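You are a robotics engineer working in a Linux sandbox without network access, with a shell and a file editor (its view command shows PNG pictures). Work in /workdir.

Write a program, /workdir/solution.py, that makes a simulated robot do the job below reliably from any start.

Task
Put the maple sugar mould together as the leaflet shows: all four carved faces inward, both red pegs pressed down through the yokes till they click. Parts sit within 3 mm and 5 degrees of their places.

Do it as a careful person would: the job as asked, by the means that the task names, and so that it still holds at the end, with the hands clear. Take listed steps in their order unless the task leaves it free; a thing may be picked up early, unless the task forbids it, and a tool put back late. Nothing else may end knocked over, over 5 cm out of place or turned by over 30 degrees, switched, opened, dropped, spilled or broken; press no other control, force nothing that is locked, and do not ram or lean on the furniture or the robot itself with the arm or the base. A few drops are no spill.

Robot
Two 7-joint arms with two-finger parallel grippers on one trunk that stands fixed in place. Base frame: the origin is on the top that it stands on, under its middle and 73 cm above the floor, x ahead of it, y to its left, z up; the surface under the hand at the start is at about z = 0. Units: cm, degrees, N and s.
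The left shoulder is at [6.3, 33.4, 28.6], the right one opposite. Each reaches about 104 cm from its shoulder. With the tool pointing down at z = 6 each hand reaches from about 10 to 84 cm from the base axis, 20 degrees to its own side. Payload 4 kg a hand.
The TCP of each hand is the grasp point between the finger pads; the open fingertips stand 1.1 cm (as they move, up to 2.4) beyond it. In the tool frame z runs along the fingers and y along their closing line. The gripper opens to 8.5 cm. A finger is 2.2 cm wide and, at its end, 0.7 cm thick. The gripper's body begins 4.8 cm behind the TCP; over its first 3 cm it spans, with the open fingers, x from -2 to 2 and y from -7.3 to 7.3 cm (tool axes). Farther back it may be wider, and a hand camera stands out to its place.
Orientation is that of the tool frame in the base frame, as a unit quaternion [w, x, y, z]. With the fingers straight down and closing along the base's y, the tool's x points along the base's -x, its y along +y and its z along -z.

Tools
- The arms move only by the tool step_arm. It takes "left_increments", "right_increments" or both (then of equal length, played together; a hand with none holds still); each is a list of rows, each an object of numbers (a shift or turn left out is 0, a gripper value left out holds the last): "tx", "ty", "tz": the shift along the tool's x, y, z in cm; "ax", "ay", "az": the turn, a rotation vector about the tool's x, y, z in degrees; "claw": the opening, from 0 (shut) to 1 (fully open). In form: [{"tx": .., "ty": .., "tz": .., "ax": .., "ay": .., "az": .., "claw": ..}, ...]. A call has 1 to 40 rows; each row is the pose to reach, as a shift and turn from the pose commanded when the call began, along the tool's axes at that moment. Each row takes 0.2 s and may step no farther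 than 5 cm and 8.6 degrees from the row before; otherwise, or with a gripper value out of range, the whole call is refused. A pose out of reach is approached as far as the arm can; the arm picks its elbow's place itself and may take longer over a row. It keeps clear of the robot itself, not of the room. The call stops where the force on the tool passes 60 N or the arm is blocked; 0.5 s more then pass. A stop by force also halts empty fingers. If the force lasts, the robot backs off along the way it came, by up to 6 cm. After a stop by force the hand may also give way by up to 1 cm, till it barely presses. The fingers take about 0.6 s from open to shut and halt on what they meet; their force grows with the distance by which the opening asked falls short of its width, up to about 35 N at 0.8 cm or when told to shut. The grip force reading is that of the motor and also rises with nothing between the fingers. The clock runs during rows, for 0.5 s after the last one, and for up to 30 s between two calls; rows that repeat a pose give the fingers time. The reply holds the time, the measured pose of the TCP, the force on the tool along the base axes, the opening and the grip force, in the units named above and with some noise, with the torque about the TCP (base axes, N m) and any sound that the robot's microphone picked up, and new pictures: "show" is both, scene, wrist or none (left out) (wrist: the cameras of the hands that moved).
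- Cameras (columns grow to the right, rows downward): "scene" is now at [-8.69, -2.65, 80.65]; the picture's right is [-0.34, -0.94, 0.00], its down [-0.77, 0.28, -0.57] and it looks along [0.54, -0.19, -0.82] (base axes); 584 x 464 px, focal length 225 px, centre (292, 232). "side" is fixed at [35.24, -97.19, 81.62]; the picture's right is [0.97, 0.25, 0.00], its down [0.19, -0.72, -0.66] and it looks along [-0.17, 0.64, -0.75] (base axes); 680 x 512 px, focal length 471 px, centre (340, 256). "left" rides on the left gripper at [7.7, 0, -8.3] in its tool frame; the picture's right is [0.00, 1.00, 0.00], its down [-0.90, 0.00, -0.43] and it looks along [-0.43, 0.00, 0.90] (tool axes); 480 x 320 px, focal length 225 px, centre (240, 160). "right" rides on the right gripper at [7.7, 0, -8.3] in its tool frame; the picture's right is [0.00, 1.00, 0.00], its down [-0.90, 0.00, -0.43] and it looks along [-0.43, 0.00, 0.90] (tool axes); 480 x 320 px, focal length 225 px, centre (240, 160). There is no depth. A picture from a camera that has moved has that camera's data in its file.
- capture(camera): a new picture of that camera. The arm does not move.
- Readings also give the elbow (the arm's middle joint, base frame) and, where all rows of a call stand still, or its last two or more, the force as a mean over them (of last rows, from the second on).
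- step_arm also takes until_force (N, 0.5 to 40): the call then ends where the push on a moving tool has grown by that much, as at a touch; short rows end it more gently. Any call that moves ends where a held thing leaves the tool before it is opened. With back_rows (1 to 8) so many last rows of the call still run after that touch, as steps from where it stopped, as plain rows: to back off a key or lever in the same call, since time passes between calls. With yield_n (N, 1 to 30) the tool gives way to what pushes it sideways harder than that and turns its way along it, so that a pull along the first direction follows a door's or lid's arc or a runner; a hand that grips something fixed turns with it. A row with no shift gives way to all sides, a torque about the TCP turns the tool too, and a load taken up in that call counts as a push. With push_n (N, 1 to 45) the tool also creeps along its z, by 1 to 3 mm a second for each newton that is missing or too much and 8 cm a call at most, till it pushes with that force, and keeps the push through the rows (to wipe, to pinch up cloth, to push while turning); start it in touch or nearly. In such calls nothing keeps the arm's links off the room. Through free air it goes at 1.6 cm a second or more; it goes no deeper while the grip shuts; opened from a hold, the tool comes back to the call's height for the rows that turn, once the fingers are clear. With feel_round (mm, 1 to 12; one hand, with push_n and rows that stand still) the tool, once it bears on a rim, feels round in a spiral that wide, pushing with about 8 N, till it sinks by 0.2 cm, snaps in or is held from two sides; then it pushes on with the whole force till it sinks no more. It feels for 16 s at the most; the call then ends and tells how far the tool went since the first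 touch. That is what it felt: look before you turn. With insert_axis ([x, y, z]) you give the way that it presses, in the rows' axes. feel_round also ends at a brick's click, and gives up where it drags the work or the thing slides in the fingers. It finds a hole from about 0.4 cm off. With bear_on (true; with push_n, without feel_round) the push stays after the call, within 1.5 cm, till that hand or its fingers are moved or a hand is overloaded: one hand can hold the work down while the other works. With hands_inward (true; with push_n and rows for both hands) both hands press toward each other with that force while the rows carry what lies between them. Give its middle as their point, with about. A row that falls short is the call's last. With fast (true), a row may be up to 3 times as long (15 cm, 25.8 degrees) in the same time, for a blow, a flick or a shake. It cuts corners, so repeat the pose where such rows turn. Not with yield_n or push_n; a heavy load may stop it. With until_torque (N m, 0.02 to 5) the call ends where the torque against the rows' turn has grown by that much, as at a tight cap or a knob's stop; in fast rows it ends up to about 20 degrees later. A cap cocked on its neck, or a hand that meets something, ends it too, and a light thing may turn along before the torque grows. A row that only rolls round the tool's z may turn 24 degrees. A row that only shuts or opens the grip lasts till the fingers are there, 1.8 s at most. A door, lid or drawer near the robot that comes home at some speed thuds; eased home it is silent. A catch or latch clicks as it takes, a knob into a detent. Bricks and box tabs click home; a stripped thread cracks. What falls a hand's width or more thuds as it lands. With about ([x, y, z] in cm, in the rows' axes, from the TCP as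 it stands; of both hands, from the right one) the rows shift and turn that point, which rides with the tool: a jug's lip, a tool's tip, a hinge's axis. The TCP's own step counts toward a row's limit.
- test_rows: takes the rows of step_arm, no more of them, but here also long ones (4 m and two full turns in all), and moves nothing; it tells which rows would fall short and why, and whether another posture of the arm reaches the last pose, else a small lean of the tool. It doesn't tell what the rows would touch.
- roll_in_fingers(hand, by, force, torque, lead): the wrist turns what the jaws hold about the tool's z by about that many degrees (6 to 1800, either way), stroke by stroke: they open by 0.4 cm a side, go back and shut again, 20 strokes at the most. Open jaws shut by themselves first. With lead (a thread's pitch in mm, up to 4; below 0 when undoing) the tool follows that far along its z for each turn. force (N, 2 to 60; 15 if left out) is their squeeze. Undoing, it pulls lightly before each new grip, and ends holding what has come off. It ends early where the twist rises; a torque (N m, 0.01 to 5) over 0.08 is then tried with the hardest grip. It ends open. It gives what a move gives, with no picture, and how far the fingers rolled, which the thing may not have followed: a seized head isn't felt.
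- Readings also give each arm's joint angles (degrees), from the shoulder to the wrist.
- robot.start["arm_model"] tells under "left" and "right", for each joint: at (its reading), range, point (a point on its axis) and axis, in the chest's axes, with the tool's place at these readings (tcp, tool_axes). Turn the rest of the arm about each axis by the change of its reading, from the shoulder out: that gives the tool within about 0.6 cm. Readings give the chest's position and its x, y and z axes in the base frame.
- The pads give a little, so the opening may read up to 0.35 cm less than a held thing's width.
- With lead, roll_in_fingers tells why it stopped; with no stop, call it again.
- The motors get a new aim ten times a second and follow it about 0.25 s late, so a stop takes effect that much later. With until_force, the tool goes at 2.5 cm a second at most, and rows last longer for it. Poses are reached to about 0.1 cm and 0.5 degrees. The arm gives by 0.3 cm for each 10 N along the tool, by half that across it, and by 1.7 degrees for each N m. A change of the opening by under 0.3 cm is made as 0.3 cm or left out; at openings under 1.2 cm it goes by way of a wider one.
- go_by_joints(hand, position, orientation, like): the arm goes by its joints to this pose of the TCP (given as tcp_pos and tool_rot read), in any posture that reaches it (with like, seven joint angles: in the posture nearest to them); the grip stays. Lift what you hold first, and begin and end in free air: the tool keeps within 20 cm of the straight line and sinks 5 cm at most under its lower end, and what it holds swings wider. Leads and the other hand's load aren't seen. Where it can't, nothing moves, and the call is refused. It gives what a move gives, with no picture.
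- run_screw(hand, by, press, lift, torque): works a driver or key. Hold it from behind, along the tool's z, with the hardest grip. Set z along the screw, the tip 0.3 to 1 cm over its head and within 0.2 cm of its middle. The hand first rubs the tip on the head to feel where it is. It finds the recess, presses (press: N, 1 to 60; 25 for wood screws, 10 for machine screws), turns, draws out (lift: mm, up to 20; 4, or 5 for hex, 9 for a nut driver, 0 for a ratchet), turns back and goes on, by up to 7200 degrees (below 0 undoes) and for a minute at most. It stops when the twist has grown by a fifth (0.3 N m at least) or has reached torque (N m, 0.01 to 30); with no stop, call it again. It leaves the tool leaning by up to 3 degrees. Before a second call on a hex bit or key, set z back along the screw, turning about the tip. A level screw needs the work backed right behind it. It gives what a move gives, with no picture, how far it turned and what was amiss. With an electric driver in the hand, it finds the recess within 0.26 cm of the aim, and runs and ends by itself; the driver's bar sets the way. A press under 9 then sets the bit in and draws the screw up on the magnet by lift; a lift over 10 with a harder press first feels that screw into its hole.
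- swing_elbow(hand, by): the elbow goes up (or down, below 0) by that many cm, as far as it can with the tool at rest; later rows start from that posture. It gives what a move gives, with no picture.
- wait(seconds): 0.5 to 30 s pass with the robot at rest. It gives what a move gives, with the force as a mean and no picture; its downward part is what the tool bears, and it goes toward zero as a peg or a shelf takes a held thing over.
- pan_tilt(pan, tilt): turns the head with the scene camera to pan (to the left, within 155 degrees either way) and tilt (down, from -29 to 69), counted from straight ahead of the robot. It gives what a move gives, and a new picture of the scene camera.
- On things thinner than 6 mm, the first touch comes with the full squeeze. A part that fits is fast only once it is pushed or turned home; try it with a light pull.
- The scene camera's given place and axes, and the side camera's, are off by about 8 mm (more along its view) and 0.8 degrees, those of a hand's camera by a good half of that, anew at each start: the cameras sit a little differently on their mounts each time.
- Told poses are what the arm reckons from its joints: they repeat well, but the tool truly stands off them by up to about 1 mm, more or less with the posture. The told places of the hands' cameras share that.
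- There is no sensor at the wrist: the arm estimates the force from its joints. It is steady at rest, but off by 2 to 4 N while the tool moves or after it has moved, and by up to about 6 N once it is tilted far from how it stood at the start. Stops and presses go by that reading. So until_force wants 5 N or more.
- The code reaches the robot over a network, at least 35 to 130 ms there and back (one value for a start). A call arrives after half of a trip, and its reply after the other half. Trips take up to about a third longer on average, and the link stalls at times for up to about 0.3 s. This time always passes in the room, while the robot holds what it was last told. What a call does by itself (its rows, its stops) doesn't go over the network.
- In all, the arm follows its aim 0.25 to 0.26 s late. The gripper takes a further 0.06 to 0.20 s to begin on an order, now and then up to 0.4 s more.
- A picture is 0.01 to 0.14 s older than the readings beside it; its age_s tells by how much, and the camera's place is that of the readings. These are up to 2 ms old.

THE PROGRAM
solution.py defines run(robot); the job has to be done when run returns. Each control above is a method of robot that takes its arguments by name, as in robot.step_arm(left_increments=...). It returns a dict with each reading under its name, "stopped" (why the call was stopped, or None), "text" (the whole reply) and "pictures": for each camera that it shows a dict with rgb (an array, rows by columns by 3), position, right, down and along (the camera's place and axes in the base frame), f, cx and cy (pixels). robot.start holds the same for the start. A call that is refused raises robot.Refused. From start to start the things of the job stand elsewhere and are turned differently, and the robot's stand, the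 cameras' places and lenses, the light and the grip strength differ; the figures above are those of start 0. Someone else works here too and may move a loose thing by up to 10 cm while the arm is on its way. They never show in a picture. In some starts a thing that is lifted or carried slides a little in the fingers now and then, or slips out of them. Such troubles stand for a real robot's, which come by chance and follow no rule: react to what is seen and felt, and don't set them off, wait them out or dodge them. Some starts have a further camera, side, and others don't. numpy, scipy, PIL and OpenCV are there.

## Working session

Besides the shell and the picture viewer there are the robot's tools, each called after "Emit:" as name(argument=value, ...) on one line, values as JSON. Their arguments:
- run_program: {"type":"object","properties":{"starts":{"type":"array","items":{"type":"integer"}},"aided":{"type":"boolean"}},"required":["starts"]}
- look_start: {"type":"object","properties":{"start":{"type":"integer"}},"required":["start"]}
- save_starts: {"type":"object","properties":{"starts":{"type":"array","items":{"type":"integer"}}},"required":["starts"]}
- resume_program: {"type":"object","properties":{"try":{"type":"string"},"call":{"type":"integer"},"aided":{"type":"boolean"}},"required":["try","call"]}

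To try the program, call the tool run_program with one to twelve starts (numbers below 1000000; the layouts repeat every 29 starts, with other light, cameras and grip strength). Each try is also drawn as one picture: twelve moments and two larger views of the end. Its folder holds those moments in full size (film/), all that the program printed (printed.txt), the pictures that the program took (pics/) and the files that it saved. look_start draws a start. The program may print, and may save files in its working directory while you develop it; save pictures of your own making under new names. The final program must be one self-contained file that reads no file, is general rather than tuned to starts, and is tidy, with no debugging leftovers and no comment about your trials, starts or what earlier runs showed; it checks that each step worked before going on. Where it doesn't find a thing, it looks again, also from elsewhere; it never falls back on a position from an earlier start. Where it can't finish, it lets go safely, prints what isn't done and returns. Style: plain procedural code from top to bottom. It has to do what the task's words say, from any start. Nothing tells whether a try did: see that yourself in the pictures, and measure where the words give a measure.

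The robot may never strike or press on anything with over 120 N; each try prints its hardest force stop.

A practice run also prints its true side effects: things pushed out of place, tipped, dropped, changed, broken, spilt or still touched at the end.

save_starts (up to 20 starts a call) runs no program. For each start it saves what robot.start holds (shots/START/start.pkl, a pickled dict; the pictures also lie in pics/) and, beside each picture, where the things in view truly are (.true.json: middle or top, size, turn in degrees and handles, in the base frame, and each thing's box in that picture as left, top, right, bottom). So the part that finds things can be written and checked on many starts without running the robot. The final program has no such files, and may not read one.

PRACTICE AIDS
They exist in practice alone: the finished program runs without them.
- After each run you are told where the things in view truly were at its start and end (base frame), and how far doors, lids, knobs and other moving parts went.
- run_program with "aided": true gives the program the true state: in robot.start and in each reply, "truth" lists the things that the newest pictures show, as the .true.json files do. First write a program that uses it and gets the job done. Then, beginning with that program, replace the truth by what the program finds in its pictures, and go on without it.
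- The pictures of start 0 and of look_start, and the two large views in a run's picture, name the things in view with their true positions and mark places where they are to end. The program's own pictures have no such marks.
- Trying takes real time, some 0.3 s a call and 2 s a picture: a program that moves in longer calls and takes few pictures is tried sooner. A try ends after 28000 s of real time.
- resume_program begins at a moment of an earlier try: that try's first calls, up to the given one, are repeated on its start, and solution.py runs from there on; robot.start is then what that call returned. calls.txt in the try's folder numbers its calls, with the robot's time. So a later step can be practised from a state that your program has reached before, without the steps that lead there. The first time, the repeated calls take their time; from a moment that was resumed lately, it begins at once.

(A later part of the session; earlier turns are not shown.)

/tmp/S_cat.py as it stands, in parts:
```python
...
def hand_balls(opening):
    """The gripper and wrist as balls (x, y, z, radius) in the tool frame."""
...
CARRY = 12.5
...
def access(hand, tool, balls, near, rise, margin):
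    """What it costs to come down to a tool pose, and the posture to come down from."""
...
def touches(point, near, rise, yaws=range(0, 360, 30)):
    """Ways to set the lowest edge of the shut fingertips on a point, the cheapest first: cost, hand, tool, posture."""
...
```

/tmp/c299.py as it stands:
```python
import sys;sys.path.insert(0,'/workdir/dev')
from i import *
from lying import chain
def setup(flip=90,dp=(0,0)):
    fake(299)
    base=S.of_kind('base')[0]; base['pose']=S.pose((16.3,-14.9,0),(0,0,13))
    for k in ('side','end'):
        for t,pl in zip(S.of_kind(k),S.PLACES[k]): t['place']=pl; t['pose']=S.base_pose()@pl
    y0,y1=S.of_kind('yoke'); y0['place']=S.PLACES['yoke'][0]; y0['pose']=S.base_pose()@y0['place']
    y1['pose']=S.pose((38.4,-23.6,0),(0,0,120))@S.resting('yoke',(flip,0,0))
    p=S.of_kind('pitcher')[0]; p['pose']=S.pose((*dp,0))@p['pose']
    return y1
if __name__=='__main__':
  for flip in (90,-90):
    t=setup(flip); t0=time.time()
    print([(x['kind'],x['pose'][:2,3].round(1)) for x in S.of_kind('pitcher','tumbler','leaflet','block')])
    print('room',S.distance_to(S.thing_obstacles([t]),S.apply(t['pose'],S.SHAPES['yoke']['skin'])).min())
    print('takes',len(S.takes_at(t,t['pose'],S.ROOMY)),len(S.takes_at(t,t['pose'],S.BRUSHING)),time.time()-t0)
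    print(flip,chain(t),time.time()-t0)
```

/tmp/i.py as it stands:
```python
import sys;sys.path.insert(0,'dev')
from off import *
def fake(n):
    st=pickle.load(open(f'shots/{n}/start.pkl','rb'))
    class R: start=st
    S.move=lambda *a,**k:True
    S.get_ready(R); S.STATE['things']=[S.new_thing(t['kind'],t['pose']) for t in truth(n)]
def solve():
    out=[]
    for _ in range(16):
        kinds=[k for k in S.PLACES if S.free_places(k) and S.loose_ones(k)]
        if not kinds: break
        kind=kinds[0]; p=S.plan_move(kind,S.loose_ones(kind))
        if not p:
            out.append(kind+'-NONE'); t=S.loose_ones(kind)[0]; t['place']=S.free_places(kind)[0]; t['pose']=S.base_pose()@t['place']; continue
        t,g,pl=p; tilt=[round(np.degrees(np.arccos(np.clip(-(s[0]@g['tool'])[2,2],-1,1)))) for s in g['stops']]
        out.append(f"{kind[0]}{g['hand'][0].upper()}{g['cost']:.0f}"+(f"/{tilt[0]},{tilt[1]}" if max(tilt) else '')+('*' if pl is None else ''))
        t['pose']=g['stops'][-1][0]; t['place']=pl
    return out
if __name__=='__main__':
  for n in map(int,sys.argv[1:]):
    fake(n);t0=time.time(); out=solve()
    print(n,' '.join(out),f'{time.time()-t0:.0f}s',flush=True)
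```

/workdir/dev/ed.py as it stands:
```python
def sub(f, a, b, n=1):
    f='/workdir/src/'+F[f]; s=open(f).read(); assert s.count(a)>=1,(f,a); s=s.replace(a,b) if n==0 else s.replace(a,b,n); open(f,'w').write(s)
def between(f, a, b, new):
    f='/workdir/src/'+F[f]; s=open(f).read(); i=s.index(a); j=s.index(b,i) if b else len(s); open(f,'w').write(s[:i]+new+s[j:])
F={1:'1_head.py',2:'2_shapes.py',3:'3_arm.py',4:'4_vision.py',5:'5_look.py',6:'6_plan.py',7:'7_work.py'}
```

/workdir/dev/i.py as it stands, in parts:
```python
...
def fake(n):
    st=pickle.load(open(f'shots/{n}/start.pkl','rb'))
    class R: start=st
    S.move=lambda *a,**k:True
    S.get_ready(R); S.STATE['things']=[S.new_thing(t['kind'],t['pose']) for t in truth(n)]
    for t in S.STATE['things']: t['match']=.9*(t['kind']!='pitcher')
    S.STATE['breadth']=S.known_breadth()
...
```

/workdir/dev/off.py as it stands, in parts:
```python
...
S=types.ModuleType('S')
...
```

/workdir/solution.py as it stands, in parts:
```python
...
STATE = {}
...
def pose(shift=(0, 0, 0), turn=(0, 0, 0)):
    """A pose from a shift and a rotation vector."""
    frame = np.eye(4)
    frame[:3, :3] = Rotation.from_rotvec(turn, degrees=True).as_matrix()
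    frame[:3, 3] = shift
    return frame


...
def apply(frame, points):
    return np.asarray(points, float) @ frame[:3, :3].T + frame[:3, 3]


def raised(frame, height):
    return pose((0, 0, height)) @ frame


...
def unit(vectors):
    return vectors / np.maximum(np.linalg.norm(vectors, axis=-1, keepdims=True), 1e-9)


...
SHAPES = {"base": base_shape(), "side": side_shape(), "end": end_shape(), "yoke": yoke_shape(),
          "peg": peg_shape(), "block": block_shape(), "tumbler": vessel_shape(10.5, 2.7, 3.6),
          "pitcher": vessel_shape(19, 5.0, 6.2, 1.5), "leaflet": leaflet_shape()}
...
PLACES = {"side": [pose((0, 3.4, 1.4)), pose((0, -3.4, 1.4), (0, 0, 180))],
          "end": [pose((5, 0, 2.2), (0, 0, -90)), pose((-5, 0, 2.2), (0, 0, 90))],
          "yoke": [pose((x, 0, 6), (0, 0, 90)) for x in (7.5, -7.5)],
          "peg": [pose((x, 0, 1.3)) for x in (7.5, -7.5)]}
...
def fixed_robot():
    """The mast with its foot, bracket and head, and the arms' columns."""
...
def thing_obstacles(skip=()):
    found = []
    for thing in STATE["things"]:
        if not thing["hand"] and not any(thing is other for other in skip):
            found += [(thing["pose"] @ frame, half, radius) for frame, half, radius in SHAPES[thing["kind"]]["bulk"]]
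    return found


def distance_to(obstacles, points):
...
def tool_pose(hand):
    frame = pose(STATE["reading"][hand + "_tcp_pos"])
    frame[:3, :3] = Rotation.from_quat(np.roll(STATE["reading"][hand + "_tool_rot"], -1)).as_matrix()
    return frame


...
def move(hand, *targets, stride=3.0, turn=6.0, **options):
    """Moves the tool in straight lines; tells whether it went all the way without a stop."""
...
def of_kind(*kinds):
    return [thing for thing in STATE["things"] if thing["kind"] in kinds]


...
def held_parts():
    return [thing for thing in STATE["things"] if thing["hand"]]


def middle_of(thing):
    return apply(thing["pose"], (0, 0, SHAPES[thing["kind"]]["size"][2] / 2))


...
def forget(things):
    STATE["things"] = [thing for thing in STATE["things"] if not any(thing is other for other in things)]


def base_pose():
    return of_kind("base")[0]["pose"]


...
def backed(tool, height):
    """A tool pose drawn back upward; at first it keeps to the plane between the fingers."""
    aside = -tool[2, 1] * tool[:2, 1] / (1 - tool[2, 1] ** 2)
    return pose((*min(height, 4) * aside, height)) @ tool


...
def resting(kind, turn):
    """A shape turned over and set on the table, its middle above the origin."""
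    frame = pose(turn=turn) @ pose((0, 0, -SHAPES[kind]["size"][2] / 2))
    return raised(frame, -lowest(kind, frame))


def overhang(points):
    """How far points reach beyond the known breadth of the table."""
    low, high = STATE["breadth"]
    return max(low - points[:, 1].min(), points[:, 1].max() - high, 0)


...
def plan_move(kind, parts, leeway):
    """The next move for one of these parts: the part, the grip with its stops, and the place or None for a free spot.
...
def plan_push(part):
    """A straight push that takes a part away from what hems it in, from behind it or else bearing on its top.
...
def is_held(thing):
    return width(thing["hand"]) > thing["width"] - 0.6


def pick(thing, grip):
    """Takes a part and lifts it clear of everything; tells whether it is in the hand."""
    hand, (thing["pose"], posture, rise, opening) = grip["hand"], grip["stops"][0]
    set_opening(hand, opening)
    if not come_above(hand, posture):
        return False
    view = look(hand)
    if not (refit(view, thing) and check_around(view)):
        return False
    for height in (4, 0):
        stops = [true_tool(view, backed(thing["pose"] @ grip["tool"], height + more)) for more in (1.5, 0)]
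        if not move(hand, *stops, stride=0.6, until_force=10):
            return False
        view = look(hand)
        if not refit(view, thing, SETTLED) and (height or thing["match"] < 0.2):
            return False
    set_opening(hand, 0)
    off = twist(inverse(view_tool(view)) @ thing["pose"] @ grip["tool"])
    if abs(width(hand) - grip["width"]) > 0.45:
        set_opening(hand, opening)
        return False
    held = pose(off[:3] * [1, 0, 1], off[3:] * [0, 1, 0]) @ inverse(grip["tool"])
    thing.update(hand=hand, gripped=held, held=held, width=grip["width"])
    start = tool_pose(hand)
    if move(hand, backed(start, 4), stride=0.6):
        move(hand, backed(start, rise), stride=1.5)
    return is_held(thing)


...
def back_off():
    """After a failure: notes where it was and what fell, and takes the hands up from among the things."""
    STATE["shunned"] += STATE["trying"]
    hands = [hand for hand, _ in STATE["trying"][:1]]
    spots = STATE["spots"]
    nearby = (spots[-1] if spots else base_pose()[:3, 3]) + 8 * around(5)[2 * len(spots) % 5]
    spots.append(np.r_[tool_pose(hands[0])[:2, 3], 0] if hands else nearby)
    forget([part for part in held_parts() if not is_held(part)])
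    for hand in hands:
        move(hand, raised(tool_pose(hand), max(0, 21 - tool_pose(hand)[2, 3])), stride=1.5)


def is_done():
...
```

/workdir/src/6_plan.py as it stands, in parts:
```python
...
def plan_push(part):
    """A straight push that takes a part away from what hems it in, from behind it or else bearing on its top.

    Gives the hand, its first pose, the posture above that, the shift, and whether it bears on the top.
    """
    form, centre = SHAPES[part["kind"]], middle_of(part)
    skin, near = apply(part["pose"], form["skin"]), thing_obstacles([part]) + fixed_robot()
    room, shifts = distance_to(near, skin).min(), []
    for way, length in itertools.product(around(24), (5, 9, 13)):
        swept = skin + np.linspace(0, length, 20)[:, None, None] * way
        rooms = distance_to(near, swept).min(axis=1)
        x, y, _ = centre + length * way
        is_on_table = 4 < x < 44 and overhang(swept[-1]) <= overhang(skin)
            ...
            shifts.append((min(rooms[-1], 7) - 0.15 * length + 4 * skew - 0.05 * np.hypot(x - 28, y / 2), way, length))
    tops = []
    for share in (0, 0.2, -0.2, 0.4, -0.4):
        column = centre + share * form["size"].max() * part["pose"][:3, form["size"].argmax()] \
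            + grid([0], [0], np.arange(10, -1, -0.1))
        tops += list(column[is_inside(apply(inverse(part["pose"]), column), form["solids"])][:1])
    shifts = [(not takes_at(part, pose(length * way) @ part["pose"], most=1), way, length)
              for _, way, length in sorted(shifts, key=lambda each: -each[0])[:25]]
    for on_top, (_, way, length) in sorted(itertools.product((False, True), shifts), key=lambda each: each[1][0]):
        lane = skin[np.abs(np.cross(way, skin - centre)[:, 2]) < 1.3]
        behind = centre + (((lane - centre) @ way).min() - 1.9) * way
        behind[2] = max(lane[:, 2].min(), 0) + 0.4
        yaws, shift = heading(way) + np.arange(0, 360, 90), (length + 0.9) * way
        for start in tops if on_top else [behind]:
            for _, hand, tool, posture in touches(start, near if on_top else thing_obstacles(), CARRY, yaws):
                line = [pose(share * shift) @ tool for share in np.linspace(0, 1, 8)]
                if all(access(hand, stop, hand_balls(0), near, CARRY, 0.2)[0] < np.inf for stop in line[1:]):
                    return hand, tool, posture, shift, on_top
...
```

```bash
cd /workdir/runs && grep -c "out of reach" 0[123]*/log.txt | grep -v ":0" ; grep -h -B2 -A2 "out of reach" 02[4-9]*/log.txt 031*/log.txt | cut -c1-230 | head -30; echo; grep -B3 -A2 "passed its limit" 0[123]*/log.txt | cut -c1-200; echo; grep -h "SOUND" 02[4-9]*/log.txt 031*/log.txt | sed 's/\[[0-9]* [0-9]*s\] //' | cut -c1-80 | sort | uniq -c | sort -rn | head
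```

```text
013_start14/log.txt:1
018_start103/log.txt:2

015_start20/log.txt-[155 483s] held [ 0.02  -0.002 -0.511  0.001 18.336  0.01 ] 0.123 0.048 470.100 85
015_start20/log.txt-[155 483s] mould [((0.56), 724), ((0.04), 477)] [ 0.128 -0.018 -0.014  0.006  0.111 -0.08 ]
015_start20/log.txt-[155 483s] miss [ 0.439 -0.149 -2.074 -0.589 -0.977  0.04 ]
015_start20/log.txt:[156 486s] STOP step_arm stopped in row 3 (right hand): the force on the tool passed its limit at 70 N (the readings are from after the stop); th
015_start20/log.txt-[156 486s] FAILED
015_start20/log.txt-[173 525s]    cand 0.270 [  24.193    1.299    6.829  119.282 -119.077  -17.945]
--
015_start20/log.txt-[185 562s] held [  0.087  -0.064   1.181   0.002 -10.738  -0.108] 0.148 0.084 518.700 85
015_start20/log.txt-[185 562s] mould [((0.53), 726), ((0.03), 492)] [ 0.02   0.006  0.046 -0.006 -0.536  0.036]
015_start20/log.txt-[185 562s] miss [ 0.033 -0.096 -1.726 -0.589 -0.519  0.239]
015_start20/log.txt:[186 565s] STOP step_arm stopped in row 2 (right hand): the force on the tool passed its limit at 68 N (the readings are from after the stop); th
015_start20/log.txt-[186 565s] FAILED
015_start20/log.txt-[203 604s]    cand 0.246 [ 25.395   3.233  10.094 -54.149  77.749  84.069]
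--
015_start20/log.txt-[233 692s] held [-0.103  0.03   0.141 -0.012  1.121 -0.123] 0.167 0.167 527.000 85
015_start20/log.txt-[233 692s] mould [((0.59), 790), ((0.13), 464)] [-0.073  0.018  0.008 -0.004  0.238 -0.098]
015_start20/log.txt-[233 692s] miss [ 0.443 -0.22  -2.12  -0.42  -0.95  -0.176]
015_start20/log.txt:[234 695s] STOP step_arm stopped in row 3 (right hand): the force on the tool passed its limit at 69 N (the readings are from after the stop); th
015_start20/log.txt-[234 695s] FAILED
015_start20/log.txt-[237 697s] plan side right 35.157 [ -2.694  -0.018   6.387   0.154 179.625  -0.007] mould [11.732 -3.663  1.4   -0.009 -0.006 93.693]
--
015_start20/log.txt-[287 840s] held [-0.435  0.014  1.419 -0.019 -2.005  0.066] 0.230 0.110 544.800 85
015_start20/log.txt-[287 840s] mould [((0.59), 793), ((0.09), 468)] [ 0.019  0.043  0.061 -0.008  0.341 -0.194]
015_start20/log.txt-[287 840s] miss [ 0.182 -0.161 -1.675 -0.55  -0.375  0.132]
015_start20/log.txt:[288 843s] STOP step_arm stopped in row 2 (right hand): the force on the tool passed its limit at 68 N (the readings are from after the stop); th
015_start20/log.txt-[288 843s] FAILED
015_start20/log.txt-[291 845s] plan side right 75.463 [ -2.602  -0.043   6.441   0.304 179.522  -0.012] mould [11.75  -3.648  1.406 -0.034 -0.111 93.681]

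    144 SOUND heard: snap
     20 SOUND heard: thud
      1 SOUND heard: thud, thud
```

```bash
cd /workdir/runs && python3 - <<'E'
import re,glob
# lifts that were stopped: what came next
for f in sorted(glob.glob('0[123]*/log.txt')):
    L=open(f).read().split('\n')
    for i,l in enumerate(L):
        m=re.match(r'\[(\d+) (\d+)s\] picked',l)
        if m and i+2<len(L) and 'STOP step_arm' in L[i+1]:
            n=int(m[1]); a=re.match(r'\[(\d+)',L[i+1]); b=re.match(r'\[(\d+) \d+s\] (.{0,60})',L[i+2])
            if int(a[1])-n<=2 and not (b[2].startswith('FAILED') and b[1]==a[1]):
                print(f[:14],n,a[1],L[i+1][10:90],'|',b[1],b[2])
E
```

```text
014_start16/lo 886 888 ] STOP step_arm stopped in row 7 (left hand): the held thing left the tool; the  | 888 SOUND heard: thud
024_start200/l 74 76 STOP step_arm stopped in row 6 (left hand): the held thing left the tool; the co | 76 SOUND heard: thud
025_start212/l 222 224  STOP step_arm stopped in row 6 (right hand): the held thing left the tool; the  | 224 SOUND heard: thud
```

```bash
cd /workdir && rm -rf /tmp/src_ctx12b && cp -r src /tmp/src_ctx12b && cp solution.py /tmp/final_ctx12b.py && cd dev && python3 - <<'E'
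from ed import *
sub(7,'''    if move(hand, backed(start, 4), stride=0.6):
        move(hand, backed(start, rise), stride=1.5)
    return is_held(thing)
''','''    return move(hand, backed(start, 4), stride=0.6) and move(hand, backed(start, rise), stride=1.5) and is_held(thing)
''')
sub(7,'''    forget([part for part in held_parts() if not is_held(part)])
    for hand in hands:
        move(hand, raised(tool_pose(hand), max(0, 21 - tool_pose(hand)[2, 3])), stride=1.5)
''','''    for hand in hands:
        move(hand, raised(tool_pose(hand), max(0, 21 - tool_pose(hand)[2, 3])), stride=1.5)
    forget([part for part in held_parts() if not is_held(part)])
''')
E
cd /workdir && cat > dev/tight.py <<'E'
# tight.py from to : planner on parts that lie close against something
import sys;sys.path.insert(0,'/workdir/dev')
from i import *
NEAR=['pitcher','pitcher','tumbler','pitcher','leaflet','base','mast','column','block']
def setup(seed):
    rng=np.random.default_rng(seed); kind=list(S.PLACES)[seed%4]; what=NEAR[seed%len(NEAR)]; n=int(rng.integers(29))
    fake(n)
    for k in S.PLACES:
        if k==kind: break
        for t,pl in zip(S.of_kind(k),S.PLACES[k]): t['place']=pl; t['pose']=S.base_pose()@pl
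    t=S.of_kind(kind)[rng.integers(2)]
    turn={'side':[(90,0,0),(-90,0,0),(0,0,0)],'end':[(90,0,0),(-90,0,0),(90,0,0),(-90,0,0),(0,90,0)],'yoke':[(90,0,0),(90,0,0),(180,0,0),(0,0,0)],'peg':[(0,85.5,0)]}[kind]
    turn=turn[rng.integers(len(turn))]
    if what=='mast': obs=S.fixed_robot()[:2]
    elif what=='column': obs=[S.fixed_robot()[6 if kind!='side' else 4]]
    else: obs=S.thing_obstacles([x for x in S.STATE['things'] if x['kind']!=what])
    allobs=S.thing_obstacles([t])+S.fixed_robot(); xmax=S.of_kind('pitcher')[0]['pose'][0,3]-2
    for _ in range(20000):
        c=np.r_[rng.uniform(4,xmax),rng.uniform(*S.STATE['breadth']),0]
        f=S.pose(c,(0,0,rng.uniform(0,360)))@S.resting(kind,turn); skin=S.apply(f,S.SHAPES[kind]['skin'])
        if S.distance_to(obs,skin).min()<1.5 and S.distance_to(allobs,skin).min()>0.05 and not S.overhang(skin): break
    t['pose']=f; return t,turn,what,n
def chain(t):
    out=[]; kind=t['kind']
    for _ in range(7):
        p=S.plan_move(kind,[t],S.ROOMY)
        if not p:
            t0=time.time(); q=S.plan_push(t)
            if not q:
                p=S.plan_move(kind,[t],S.BRUSHING); out.append(f'nopush({time.time()-t0:.0f}s)')
                if not p: return out+['STUCK']
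            else:
                S.STATE['cramped'].append(S.middle_of(t))
                out.append(f'{"drag" if q[4] else "push"}{q[0][0]}{np.linalg.norm(q[3]):.0f}{"/" if len(q)>5 and q[5] else ""}({time.time()-t0:.0f}s)'); t['pose']=S.pose(q[3]-0.9*S.unit(q[3]))@t['pose']; continue
        _,g,pl=p; t['pose']=g['stops'][-1][0]
        out.append(g['hand'][0].upper()+('*' if pl is None else ''))
        if pl is not None or t['pose'][2,2]>.9: return out
    return out+['LOOP']
if __name__=='__main__':
  for seed in (eval(sys.argv[1])):
    t,turn,what,n=setup(seed); t0=time.time(); c=S.middle_of(t)[:2].round()
    print(seed,n,t['kind'],what,turn[:2],c,' '.join(chain(t)),f'{time.time()-t0:.0f}s',flush=True)
E
export OMP_NUM_THREADS=1; (timeout 540 python3 dev/tight.py "range(0,144,2)" > /tmp/t0a.txt 2>&1 &) ; timeout 540 python3 dev/tight.py "range(1,144,2)" > /tmp/t0b.txt 2>&1; sleep 5; cat /tmp/t0a.txt /tmp/t0b.txt | wc -l; cat /tmp/t0a.txt /tmp/t0b.txt | sort -n | grep "nopush\|LOOP\|Error"
```

```text
29
18 25 yoke pitcher (90, 0) [47. -1.] nopush(8s) STUCK 8s
19 17 peg pitcher (0, 85.5) [44. 17.] nopush(13s) STUCK 14s
27 0 peg pitcher (0, 85.5) [ 44. -20.] nopush(22s) STUCK 22s
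```

```bash
cat /tmp/t0a.txt /tmp/t0b.txt | sort -n; cd /workdir; grep -n "touches(\|backed(\|access(" src/*.py | cut -c1-170
```

```text
0 24 side pitcher (-90, 0) [39. -5.] pushl10(7s) R* R 30s
1 13 end pitcher (-90, 0) [42.  1.] dragl10(4s) R* L* 84s
2 24 yoke tumbler (90, 0) [ 47. -31.] dragl14(5s) L* L 34s
3 23 peg pitcher (0, 85.5) [40.  5.] dragl14(6s) R 9s
4 21 side leaflet (0, 0) [40. 52.] L 1s
5 19 end base (90, 0) [14. 26.] dragr14(4s) L* 9s
6 12 yoke mast (180, 0) [8. 8.] R* R 31s
7 27 peg column (0, 85.5) [ 14. -29.] dragr14(6s) R* L 25s
8 20 side block (90, 0) [ 39. -44.] pushr6(3s) L* L 16s
9 12 end pitcher (0, 90) [46. -7.] dragl14(3s) L* 8s
10 22 yoke pitcher (90, 0) [44. -3.] L* R* L 109s
11 3 peg tumbler (0, 85.5) [ 42. -44.] R* R 20s
12 17 side pitcher (0, 0) [40. 19.] L 1s
13 25 end leaflet (0, 90) [44. 22.] L* 7s
14 4 yoke base (180, 0) [26.  1.] L* R 25s
15 27 peg mast (0, 85.5) [7. 0.] dragr10(9s) R 11s
16 15 side column (0, 0) [13. 30.] R 1s
17 21 end block (90, 0) [ 23. -32.] L* L* 55s
18 25 yoke pitcher (90, 0) [47. -1.] nopush(8s) STUCK 8s
19 17 peg pitcher (0, 85.5) [44. 17.] nopush(13s) STUCK 14s
20 25 side tumbler (90, 0) [ 48. -11.] L* L 16s
21 8 end pitcher (-90, 0) [40.  2.] pushr10(3s) L* L* 80s
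22 22 yoke leaflet (180, 0) [37. 44.] pushr10(4s) L* L 158s
23 1 peg base (0, 85.5) [ 5. 15.] R* R 22s
24 11 side mast (0, 0) [ 7. -5.] L 1s
25 14 end column (0, 90) [  8. -26.] pushr6(6s) L* L 19s
27 0 peg pitcher (0, 85.5) [ 44. -20.] nopush(22s) STUCK 22s
29 27 end tumbler (90, 0) [ 42. -40.] dragl6(4s) R* L* 60s
31 15 peg leaflet (0, 85.5) [40. 41.] L* R 20s
src/6_plan.py:61:def backed(tool, height):
src/6_plan.py:67:def access(hand, tool, balls, near, rise, margin):
src/6_plan.py:70:    line = [backed(tool, rise * share) for share in np.linspace(0, 1, 9) ** 2]
src/6_plan.py:106:                cost, posture = access(grip["hand"], tool, hand_balls(grip["width"] + play), near, rise, margin)
src/6_plan.py:204:def touches(point, near, rise, yaws=range(0, 360, 30)):
src/6_plan.py:209:        cost, posture = access(hand, tool, hand_balls(0), near, rise, 0.2)
src/6_plan.py:251:            for _, hand, tool, posture in touches(start, near if on_top else thing_obstacles(), CARRY, yaws):
src/6_plan.py:253:                if all(access(hand, stop, hand_balls(0), near, CARRY, 0.2)[0] < np.inf for stop in line[1:]):
src/7_work.py:58:        stops = [true_tool(view, backed(thing["pose"] @ grip["tool"], height + more)) for more in (1.5, 0)]
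src/7_work.py:73:    return move(hand, backed(start, 4), stride=0.6) and move(hand, backed(start, rise), stride=1.5) and is_held(thing)
src/7_work.py:281:    options = touches(apply(base_pose() @ peg["place"], (0, 0, 9.5)), thing_obstacles([peg]), 7)
```

```bash
cd /workdir/dev && python3 - <<'E'
from ed import *
sub(6,'''def backed(tool, height):
    """A tool pose drawn back upward; at first it keeps to the plane between the fingers."""
    aside''','''def backed(tool, height, slanted=False):
    """A tool pose drawn back along its own slant, or else upward, at first in the plane between the fingers."""
    if slanted:
        return tool @ pose((0, 0, height / tool[2, 2]))
    aside''')
sub(6,'def access(hand, tool, balls, near, rise, margin):','def access(hand, tool, balls, near, rise, margin, slanted=False):')
sub(6,'backed(tool, rise * share) for','backed(tool, rise * share, slanted) for')
sub(6,'def touches(point, near, rise, yaws=range(0, 360, 30)):','def touches(point, near, rise, yaws=range(0, 360, 30), slanted=False):')
sub(6,'access(hand, tool, hand_balls(0), near, rise, 0.2)','access(hand, tool, hand_balls(0), near, rise, 0.2, slanted)')
sub(6,'''    Gives the hand, its first pose, the posture above that, the shift, and whether it bears on the top.
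''','''    Gives the hand, its first pose, the posture above that, the shift, whether it bears on the top,
    and whether it has to come and go on a slant, as under the rim of a vessel.
''')
sub(6,'''    for on_top, (_, way, length) in sorted(itertools.product((False, True), shifts), key=lambda each: each[1][0]):
''','''    choices = sorted(itertools.product((False, True), (False, True), shifts), key=lambda each: each[2][0])
    for slanted, on_top, (_, way, length) in choices:
''')
sub(6,'''            for _, hand, tool, posture in touches(start, near if on_top else thing_obstacles(), CARRY, yaws):
                line = [pose(share * shift) @ tool for share in np.linspace(0, 1, 8)]
                if all(access(hand, stop, hand_balls(0), near, CARRY, 0.2)[0] < np.inf for stop in line[1:]):
                    return hand, tool, posture, shift, on_top
''','''            for _, hand, tool, posture in touches(start, near if on_top else thing_obstacles(), CARRY, yaws, slanted):
                line = [pose(share * shift) @ tool for share in np.linspace(0, 1, 8)[1:]]
                if all(access(hand, stop, hand_balls(0), near, CARRY, 0.2, slanted)[0] < np.inf for stop in line):
                    return hand, tool, posture, shift, on_top, slanted
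''')
E
cd /workdir; sed -i 's/from lying import chain/from tight import chain/' /tmp/c299.py; export OMP_NUM_THREADS=1; (timeout 400 python3 /tmp/c299.py > /tmp/t1a.txt 2>&1 &) ; timeout 400 python3 dev/tight.py "18,19,27" 2>&1; sleep 20; cat /tmp/t1a.txt
```

```text
18 25 yoke pitcher (90, 0) [47. -1.] dragl14/(8s) L* R 40s
19 17 peg pitcher (0, 85.5) [44. 17.] nopush(37s) STUCK 38s
27 0 peg pitcher (0, 85.5) [ 44. -20.] dragr10/(27s) L* R 48s
[('tumbler', array([ 49., -58.])), ('tumbler', array([ 46., -49.])), ('block', array([ 34.8, -50.4])), ('tumbler', array([ 49., -40.])), ('pitcher', array([ 45., -20.])), ('leaflet', array([49.6, 16.5]))]
room 0.6453573967059123
takes 0 0 0.4531526565551758
90 ['dragr10/(16s)', 'R*', 'L'] 45.7233099937439
[('tumbler', array([ 49., -58.])), ('tumbler', array([ 46., -49.])), ('block', array([ 34.8, -50.4])), ('tumbler', array([ 49., -40.])), ('pitcher', array([ 45., -20.])), ('leaflet', array([49.6, 16.5]))]
room 0.6453573967059123
takes 0 0 0.651817798614502
-90 ['dragr10/(24s)', 'R*', 'L'] 52.0704779624939
```

```bash
cd /workdir; diff solution.py /tmp/final_ctx12b.py && echo same; grep -n "def push_clear" -A90 src/7_work.py
```

```text
same
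146:def push_clear(part):
147-    """Pushes a part that can't be taken where it lies to where there is more room; tells whether there was a way."""
148-    plan = plan_push(part)
149-    if not plan:
150-        return False
151-    hand, tool, posture, shift, on_top = plan
152-    note("PUSH", hand, twist(tool), shift, on_top)
153-    STATE["trying"] = [(hand, tool)]
154-    STATE["cramped"].append(middle_of(part))
155-    set_opening(hand, 0)
156-    if come_above(hand, posture) and refit(look(hand), part) and move(hand, raised(tool, 1), stride=0.6, until_force=8):
157-        touched = not move(hand, raised(tool, -0.6 * on_top), stride=0.15, until_force=6)
158-        if touched == on_top:
159-            start = raised(tool_pose(hand), -0.3 * on_top)
160-            move(hand, start, pose(shift) @ start, stride=0.4, until_force=15 + 10 * on_top)
161-            note("pushed", tool_pose(hand)[:3, 3] - tool[:3, 3], force(hand))
162-            move(hand, pose(-0.5 * unit(shift) + [0, 0, on_top]) @ tool_pose(hand))
163-    return True
164-
165-
166-# ---------------------------------------------------------------- putting a part in its place
167-
168-# How high above its place a part first has to fit between the others.
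169-ENTRY = {"side": 0.8, "end": 5.8, "yoke": 1.0, "peg": 7.7}
170-# A part that stands no higher than this above its place is caught by it, and settles when it is let go.
171-ENGAGED = {"side": 0.4, "end": 0.7, "yoke": 0.68, "peg": 0.5}
172-# Changes of the aim for one try after another: along the part's x and y, and about its z.
173-TRIES = [(0, 0, 0), (0.08, 0, 0), (-0.08, 0, 0), (0, 0.07, 0), (0, -0.07, 0), (0.04, 0, 0.6), (-0.04, 0, -0.6),
174-         (0.1, 0.08, 0), (-0.1, -0.08, 0), (0.1, -0.08, 0), (-0.1, 0.08, 0), (0.18, 0, 0), (-0.18, 0, 0)]
175-
176-
177-def seat_for(kind, goal):
178-    """Where a part has to enter, going by how the parts that take it stand."""
179-    if kind == "side":
180-        return goal
181-    if kind == "peg":
182-        holes = [apply(yoke["pose"], (0, 0, 3)) for yoke in of_kind("yoke")]
183-        hole = min(holes, key=lambda hole: np.linalg.norm(hole - goal[:3, 3]))
184-        return pose((*(hole - goal[:3, 3])[:2], 0)) @ goal
185-    slots = []
186-    for side in of_kind("side"):
187-        along = apply(inverse(base_pose() @ side["place"]), goal[:3, 3])[0]
188-        slots.append(apply(inverse(goal) @ side["pose"], (along, 0, 6.6)))
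189-    (x, y, _), (length, skew, _) = (slots[0] + slots[1]) / 2, slots[0] - slots[1]
190-    return goal @ pose((x, y, 0), (0, 0, np.degrees(np.arctan(skew / length))))
191-
192-
193-def look_at_work(thing, may_slide=True):
194-    """The working hand's picture after a fit; None if the part or the mould is no longer about where it was."""
195-    if not is_held(thing):
196-        return None
197-    views = look_at_held(thing)
198-    if may_slide:
199-        follow_base(views)
200-        if find_slide(views, thing) > 2.5:
201-            return None
202-    thing["held"] = thing["gripped"]
203-    fit_mould(views, [(thing, WATCHED if thing["watched"] else FIRM)])
204-    note("mould", [(round(t["match"], 2), int(t["count"])) for t in of_kind("base") + placed_parts() + [thing]], twist(thing["held"] @ inverse(thing["gripped"])))
205-    others = [part for part in placed_parts() if part["kind"] != "peg"]
206-    is_met = thing["count"] < SEEN or thing["match"] > 0.35
207-    return views[0] if is_met and is_as_known(of_kind("base"), 0.4) and is_as_known(others, 0.25) else None
208-
209-
210-def feel_in(thing, height):
211-    """Slides a part to and fro on the rim that it has met, with the tool at this height, so that it can sink in.
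212-
213-    All but a peg go only along their y and about their z, which doesn't rock the sides in their grooves.
214-    """
215-    hand, phases = thing["hand"], np.radians(np.arange(0, 361, 10))
216-    frame = raised(tool_pose(hand), height - tool_pose(hand)[2, 3]) @ thing["held"]
217-    along, across, turn = (0.2, 0.2, 0) if thing["kind"] == "peg" else (0, 0.2, 1.2)
218-    stops = [frame @ pose((x, y, 0), (0, 0, yaw)) @ inverse(thing["held"])
219-             for x, y, yaw in np.sin(phases[:, None] * [4, 3, 1]) * [along, across, turn]]
220-    return move(hand, *stops, until_force=20)
221-
222-
223-def height_over(thing, view, goal):
224-    """How far a held part stands above its goal, at the most."""
225-    skin = SHAPES[thing["kind"]]["skin"]
226-    off = inverse(base_pose() @ goal) @ view_tool(view) @ thing["held"]
227-    note("over", twist(off), np.abs(apply(off, skin) - skin)[:, 2].max(), force(thing["hand"]))
228-    return np.abs(apply(off, skin) - skin)[:, 2].max()
229-
230-
231-def put_in(thing, grip, place):
232-    """Lowers a held part into its place and lets go; tells whether it sits there."""
233-    hand, kind, (goal, posture, rise, opening) = thing["hand"], thing["kind"], grip["stops"][-1]
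234-    goal = inverse(base_pose()) @ goal
235-    entry = ENTRY[kind] - PROUD * (kind == "peg")
236-    if not (come_above(hand, posture) and is_held(thing)):
```

```bash
cd /workdir; diff -r /tmp/src_ctx12b src
```

```text
diff -r /tmp/src_ctx12b/6_plan.py src/6_plan.py
61,62c61,64
< def backed(tool, height):
<     """A tool pose drawn back upward; at first it keeps to the plane between the fingers."""
---
> def backed(tool, height, slanted=False):
>     """A tool pose drawn back along its own slant, or else upward, at first in the plane between the fingers."""
>     if slanted:
>         return tool @ pose((0, 0, height / tool[2, 2]))
67c69
< def access(hand, tool, balls, near, rise, margin):
---
> def access(hand, tool, balls, near, rise, margin, slanted=False):
70c72
<     line = [backed(tool, rise * share) for share in np.linspace(0, 1, 9) ** 2]
---
>     line = [backed(tool, rise * share, slanted) for share in np.linspace(0, 1, 9) ** 2]
204c206
< def touches(point, near, rise, yaws=range(0, 360, 30)):
---
> def touches(point, near, rise, yaws=range(0, 360, 30), slanted=False):
209c211
<         cost, posture = access(hand, tool, hand_balls(0), near, rise, 0.2)
---
>         cost, posture = access(hand, tool, hand_balls(0), near, rise, 0.2, slanted)
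224c226,227
<     Gives the hand, its first pose, the posture above that, the shift, and whether it bears on the top.
---
>     Gives the hand, its first pose, the posture above that, the shift, whether it bears on the top,
>     and whether it has to come and go on a slant, as under the rim of a vessel.
245c248,249
<     for on_top, (_, way, length) in sorted(itertools.product((False, True), shifts), key=lambda each: each[1][0]):
---
>     choices = sorted(itertools.product((False, True), (False, True), shifts), key=lambda each: each[2][0])
>     for slanted, on_top, (_, way, length) in choices:
251,254c255,258
<             for _, hand, tool, posture in touches(start, near if on_top else thing_obstacles(), CARRY, yaws):
<                 line = [pose(share * shift) @ tool for share in np.linspace(0, 1, 8)]
<                 if all(access(hand, stop, hand_balls(0), near, CARRY, 0.2)[0] < np.inf for stop in line[1:]):
<                     return hand, tool, posture, shift, on_top
---
>             for _, hand, tool, posture in touches(start, near if on_top else thing_obstacles(), CARRY, yaws, slanted):
>                 line = [pose(share * shift) @ tool for share in np.linspace(0, 1, 8)[1:]]
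>                 if all(access(hand, stop, hand_balls(0), near, CARRY, 0.2, slanted)[0] < np.inf for stop in line):
>                     return hand, tool, posture, shift, on_top, slanted
diff -r /tmp/src_ctx12b/7_work.py src/7_work.py
73,75c73
<     if move(hand, backed(start, 4), stride=0.6):
<         move(hand, backed(start, rise), stride=1.5)
<     return is_held(thing)
---
>     return move(hand, backed(start, 4), stride=0.6) and move(hand, backed(start, rise), stride=1.5) and is_held(thing)
363d360
<     forget([part for part in held_parts() if not is_held(part)])
365a363
>     forget([part for part in held_parts() if not is_held(part)])
```

```bash
cd /workdir; sed -n 1,146p src/7_work.py; sed -n 335,470p src/7_work.py
```

```text
# ---------------------------------------------------------------- taking a part


def true_tool(view, wanted):
    """The pose to ask for so that the tool comes to the wanted one, going by what a fit made of this view."""
    return tool_pose(view["hand"]) @ inverse(view_tool(view)) @ wanted


def step_down_to(hand, target):
    """The arm ignores very small changes of its aim, so each aim is reached from a little above."""
    return move(hand, raised(target, 0.4), target, stride=0.6, until_force=14)


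def come_above(hand, posture):
    """Takes a hand to where its work begins, by way of its parking place if need be."""
    arrived = make_room(hand) and travel(hand, posture)
    if arrived is None:
        arrived = park(hand) and travel(hand, posture)
    STATE["no way"] = arrived is None
    return arrived


def check_around(view):
    """Tells whether the loose things in a picture still stand where they did."""
    things = [thing for thing in loose_ones(*LOOSE, "tumbler") if gap(eye(view), thing["pose"])[0] < 42]
    before = [thing["pose"] for thing in things]
    fit([dict(view)], [(thing, NUDGED) for thing in things], (4, 3, 2))
    for thing, frame in zip(things, before):
        thing["pose"] = frame
    note("around", [(t["kind"], round(t["match"], 2), int(t["count"])) for t in things if t["count"] > 60])
    return is_as_known(things, 0.25)


def refit(view, thing, spread=NUDGED):
    """Brings a loose part's pose up to date; tells whether it is still about where it was, unless it is hidden."""
    fit([view], [(thing, spread)], (6, 4, 3, 2, 1.5))
    note("refit", thing["kind"], twist(thing["pose"]), thing["match"], thing["count"])
    least = 0.45 if thing["kind"] == "peg" else 0.6
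    return thing["count"] < 20 or thing["match"] > 0.28 and is_as_known([thing], least)


def is_held(thing):
    return width(thing["hand"]) > thing["width"] - 0.6


def pick(thing, grip):
    """Takes a part and lifts it clear of everything; tells whether it is in the hand."""
    hand, (thing["pose"], posture, rise, opening) = grip["hand"], grip["stops"][0]
    set_opening(hand, opening)
    if not come_above(hand, posture):
        return False
    view = look(hand)
    if not (refit(view, thing) and check_around(view)):
        return False
    for height in (4, 0):
        stops = [true_tool(view, backed(thing["pose"] @ grip["tool"], height + more)) for more in (1.5, 0)]
        if not move(hand, *stops, stride=0.6, until_force=10):
            return False
        view = look(hand)
        if not refit(view, thing, SETTLED) and (height or thing["match"] < 0.2):
            return False
    set_opening(hand, 0)
    off = twist(inverse(view_tool(view)) @ thing["pose"] @ grip["tool"])
    note("picked", off, width(hand))
    if abs(width(hand) - grip["width"]) > 0.45:
        set_opening(hand, opening)
        return False
    held = pose(off[:3] * [1, 0, 1], off[3:] * [0, 1, 0]) @ inverse(grip["tool"])
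    thing.update(hand=hand, gripped=held, held=held, width=grip["width"])
    start = tool_pose(hand)
    return move(hand, backed(start, 4), stride=0.6) and move(hand, backed(start, rise), stride=1.5) and is_held(thing)


def find_slide(views, thing):
    """Finds whether a part has slid or turned between the pads, and tells how far. A long slide needs more proof."""
    pads = pose((0, 0, fingertip(thing["width"]) - 0.7))

    def fit_from(x, z, angle, *wider):
        thing["held"] = pads @ pose((x, 0, z), (0, angle, 0)) @ inverse(pads) @ thing["gripped"]
        fit([dict(view, told=view["told"] @ view["jitter"], jitter=np.eye(4)) for view in views], [(thing, SLID)],
            wider + REACHES)
        is_free = not is_in_mould(apply(pose_in(views[0], thing), SHAPES[thing["kind"]]["skin"]))
        merit = is_free * thing["match"] * thing["count"] / (thing["count"] + 30)
        return merit, farthest(thing["kind"], thing["held"], thing["gripped"]), thing["held"]

    lengthwise = thing["gripped"][[0, 2], SHAPES[thing["kind"]]["size"].argmax()]
    fits, near = [fit_from(0, 0, 0)], grid((-0.6, 0, 0.6), (-0.6, 0, 0.6, 1.2), range(-18, 19, 6))
    if thing["match"] < 0.72:
        fits += [fit_from(*start) for start in near]
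    if max(entry[0] for entry in fits) < 0.5:
        fits += [fit_from(*start, 12, 9, 6) for start in near]
        fits += [fit_from(*start) for start in grid((-1.2, -0.4, 0.4, 1.2), (0, 0.8, 1.6, 2.4), range(-32, 33, 8))]
        fits += [fit_from(*far * lengthwise, angle) for far, angle in grid(np.arange(-4.8, 5, 0.4), (-5, 0, 5))]
    merit, far, held = max(fits, key=lambda entry: entry[0] - 0.05 * entry[1] + 0.06 * (entry is fits[0]))
    slide = twist(held @ inverse(thing["gripped"]))
    slid = merit > 0.45 and far > 0.2
    note("SLID" if slid else "held", slide, merit, fits[0][0], thing["count"], len(fits), far)
    if slid:
        thing["gripped"] = pose(slide[:3] * [1, 0, 1], slide[3:] * [0, 1, 0]) @ thing["gripped"]
    thing["held"] = thing["gripped"]
    return far * slid


def look_at_held(thing):
    """Pictures of a held part by the working hand and, if there is one, by the watching hand."""
    views = [look(thing["hand"])]
    if thing["watched"]:
        views.append(dict(look(other_hand(thing["hand"])), partner=views[0]))
    return views


def let_go(thing, opening, rise):
    """Opens the fingers a little and takes the hand straight up."""
    hand = thing["hand"]
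    thing.update(pose=tool_pose(hand) @ thing["held"], hand=None, misses=0)
    set_opening(hand, opening)
    start = tool_pose(hand)
    return move(hand, raised(start, 2.5), stride=0.6) and move(hand, raised(start, rise), stride=1.5)


def put_down(thing, grip):
    """Sets a held part on the table; tells whether it stands there as meant."""
    hand, (frame, posture, rise, opening) = thing["hand"], grip["stops"][-1]
    if not (come_above(hand, posture) and is_held(thing)):
        return False
    thing["watched"] = watch(thing, rise)
    views = look_at_held(thing)
    if not (is_held(thing) and check_around(views[0])):
        return False
    find_slide(views, thing)
    target = frame @ inverse(thing["held"])
    for _ in range(2):
        if is_held(thing) and tool_pose(hand)[2, 3] > target[2, 3] + 0.6 \
                and move(hand, raised(target, 1), stride=0.6, until_force=8):
            move(hand, raised(target, -0.2), stride=0.1, until_force=6)
    note("put down", tool_pose(hand)[2, 3] - target[2, 3])
    if not is_held(thing) or tool_pose(hand)[2, 3] > target[2, 3] + 4:
        return False
    let_go(thing, opening, rise)
    thing["pose"] = frame
    return refit(look(hand), thing)


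def push_clear(part):
        if not plan and any(push_clear(part) for part in parts if not part["hand"]):
            return False
        if not plan: note("NO PLAN", kind)
        plan = plan or plan_move(kind, parts, BRUSHING)
        if plan:
            break
    else:
        return False
    part, grip, place = plan
    note("plan", kind, grip["hand"], grip["cost"], twist(grip["tool"]), "stage" if place is None else "mould", twist(grip["stops"][-1][0]))
    STATE["trying"] = [(grip["hand"], stop[0] @ grip["tool"]) for stop in grip["stops"]]
    if not (part["hand"] or pick(part, grip)):
        return False
    if place is not None:
        return put_in(part, grip, place)
    is_suspect = part["misses"] >= 2 or part["kind"] != kind
    return put_down(part, grip) and not is_suspect


def back_off():
    """After a failure: notes where it was and what fell, and takes the hands up from among the things."""
    STATE["shunned"] += STATE["trying"]
    hands = [hand for hand, _ in STATE["trying"][:1]]
    spots = STATE["spots"]
    nearby = (spots[-1] if spots else base_pose()[:3, 3]) + 8 * around(5)[2 * len(spots) % 5]
    spots.append(np.r_[tool_pose(hands[0])[:2, 3], 0] if hands else nearby)
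    for hand in hands:
        move(hand, raised(tool_pose(hand), max(0, 21 - tool_pose(hand)[2, 3])), stride=1.5)
    forget([part for part in held_parts() if not is_held(part)])


def is_done():
    return not any(map(free_places, PLACES)) and all(peg["clicked"] for peg in of_kind("peg"))


def work():
    """Goes step by step, and looks at everything anew after each failure."""
    sure, failures = False, 0
    for _ in range(MOST_STEPS):
        STATE.update({"trying": [], "no way": False})
        if not sure:
            sure = find_everything()
            failures += not sure
        elif is_done():
            refind_mould(look_round(base_pose()[:3, 3], 34))
            if is_done():
                return
            back_off()
            sure = False
        elif not next_step():
            note("FAILED")
            back_off()
            failures += 0.25 if STATE["no way"] else 1
            is_over_mould = held_parts() and np.linalg.norm(STATE["spots"][-1] - base_pose()[:3, 3]) < 14
            sure = STATE["no way"] or is_over_mould and refind_mould([look(hand) for hand in HANDS])
        if failures > STOP_AFTER:
            return


def clear_hands():
    """Sets down what is still held, on a free spot or else right below, and parks both hands."""
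    for part in held_parts():
        hand, grip = part["hand"], move_anywhere(part)
        if grip:
            put_down(part, grip)
        if part["hand"]:
            drop = lowest(part["kind"], tool_pose(hand) @ part["held"])
            move(hand, raised(tool_pose(hand), -drop), stride=0.5, until_force=6)
            let_go(part, part["width"] + ROOMY[0], CARRY)
    for hand in HANDS:
        make_room(hand)


def run(robot):
    get_ready(robot)
    for stage in (work, clear_hands):
        try:
            stage()
        except robot.Refused as refusal:
            print("The robot refused a move:", refusal)
    for kind in PLACES:
        if free_places(kind):
            print(f"Not done: {len(free_places(kind))} of the 2 {kind}s not in place.")
    if not all(peg["clicked"] for peg in placed_parts() if peg["kind"] == "peg"):
        print("Not done: a peg has not clicked.")
    if is_done():
        print("The mould is together.")
```

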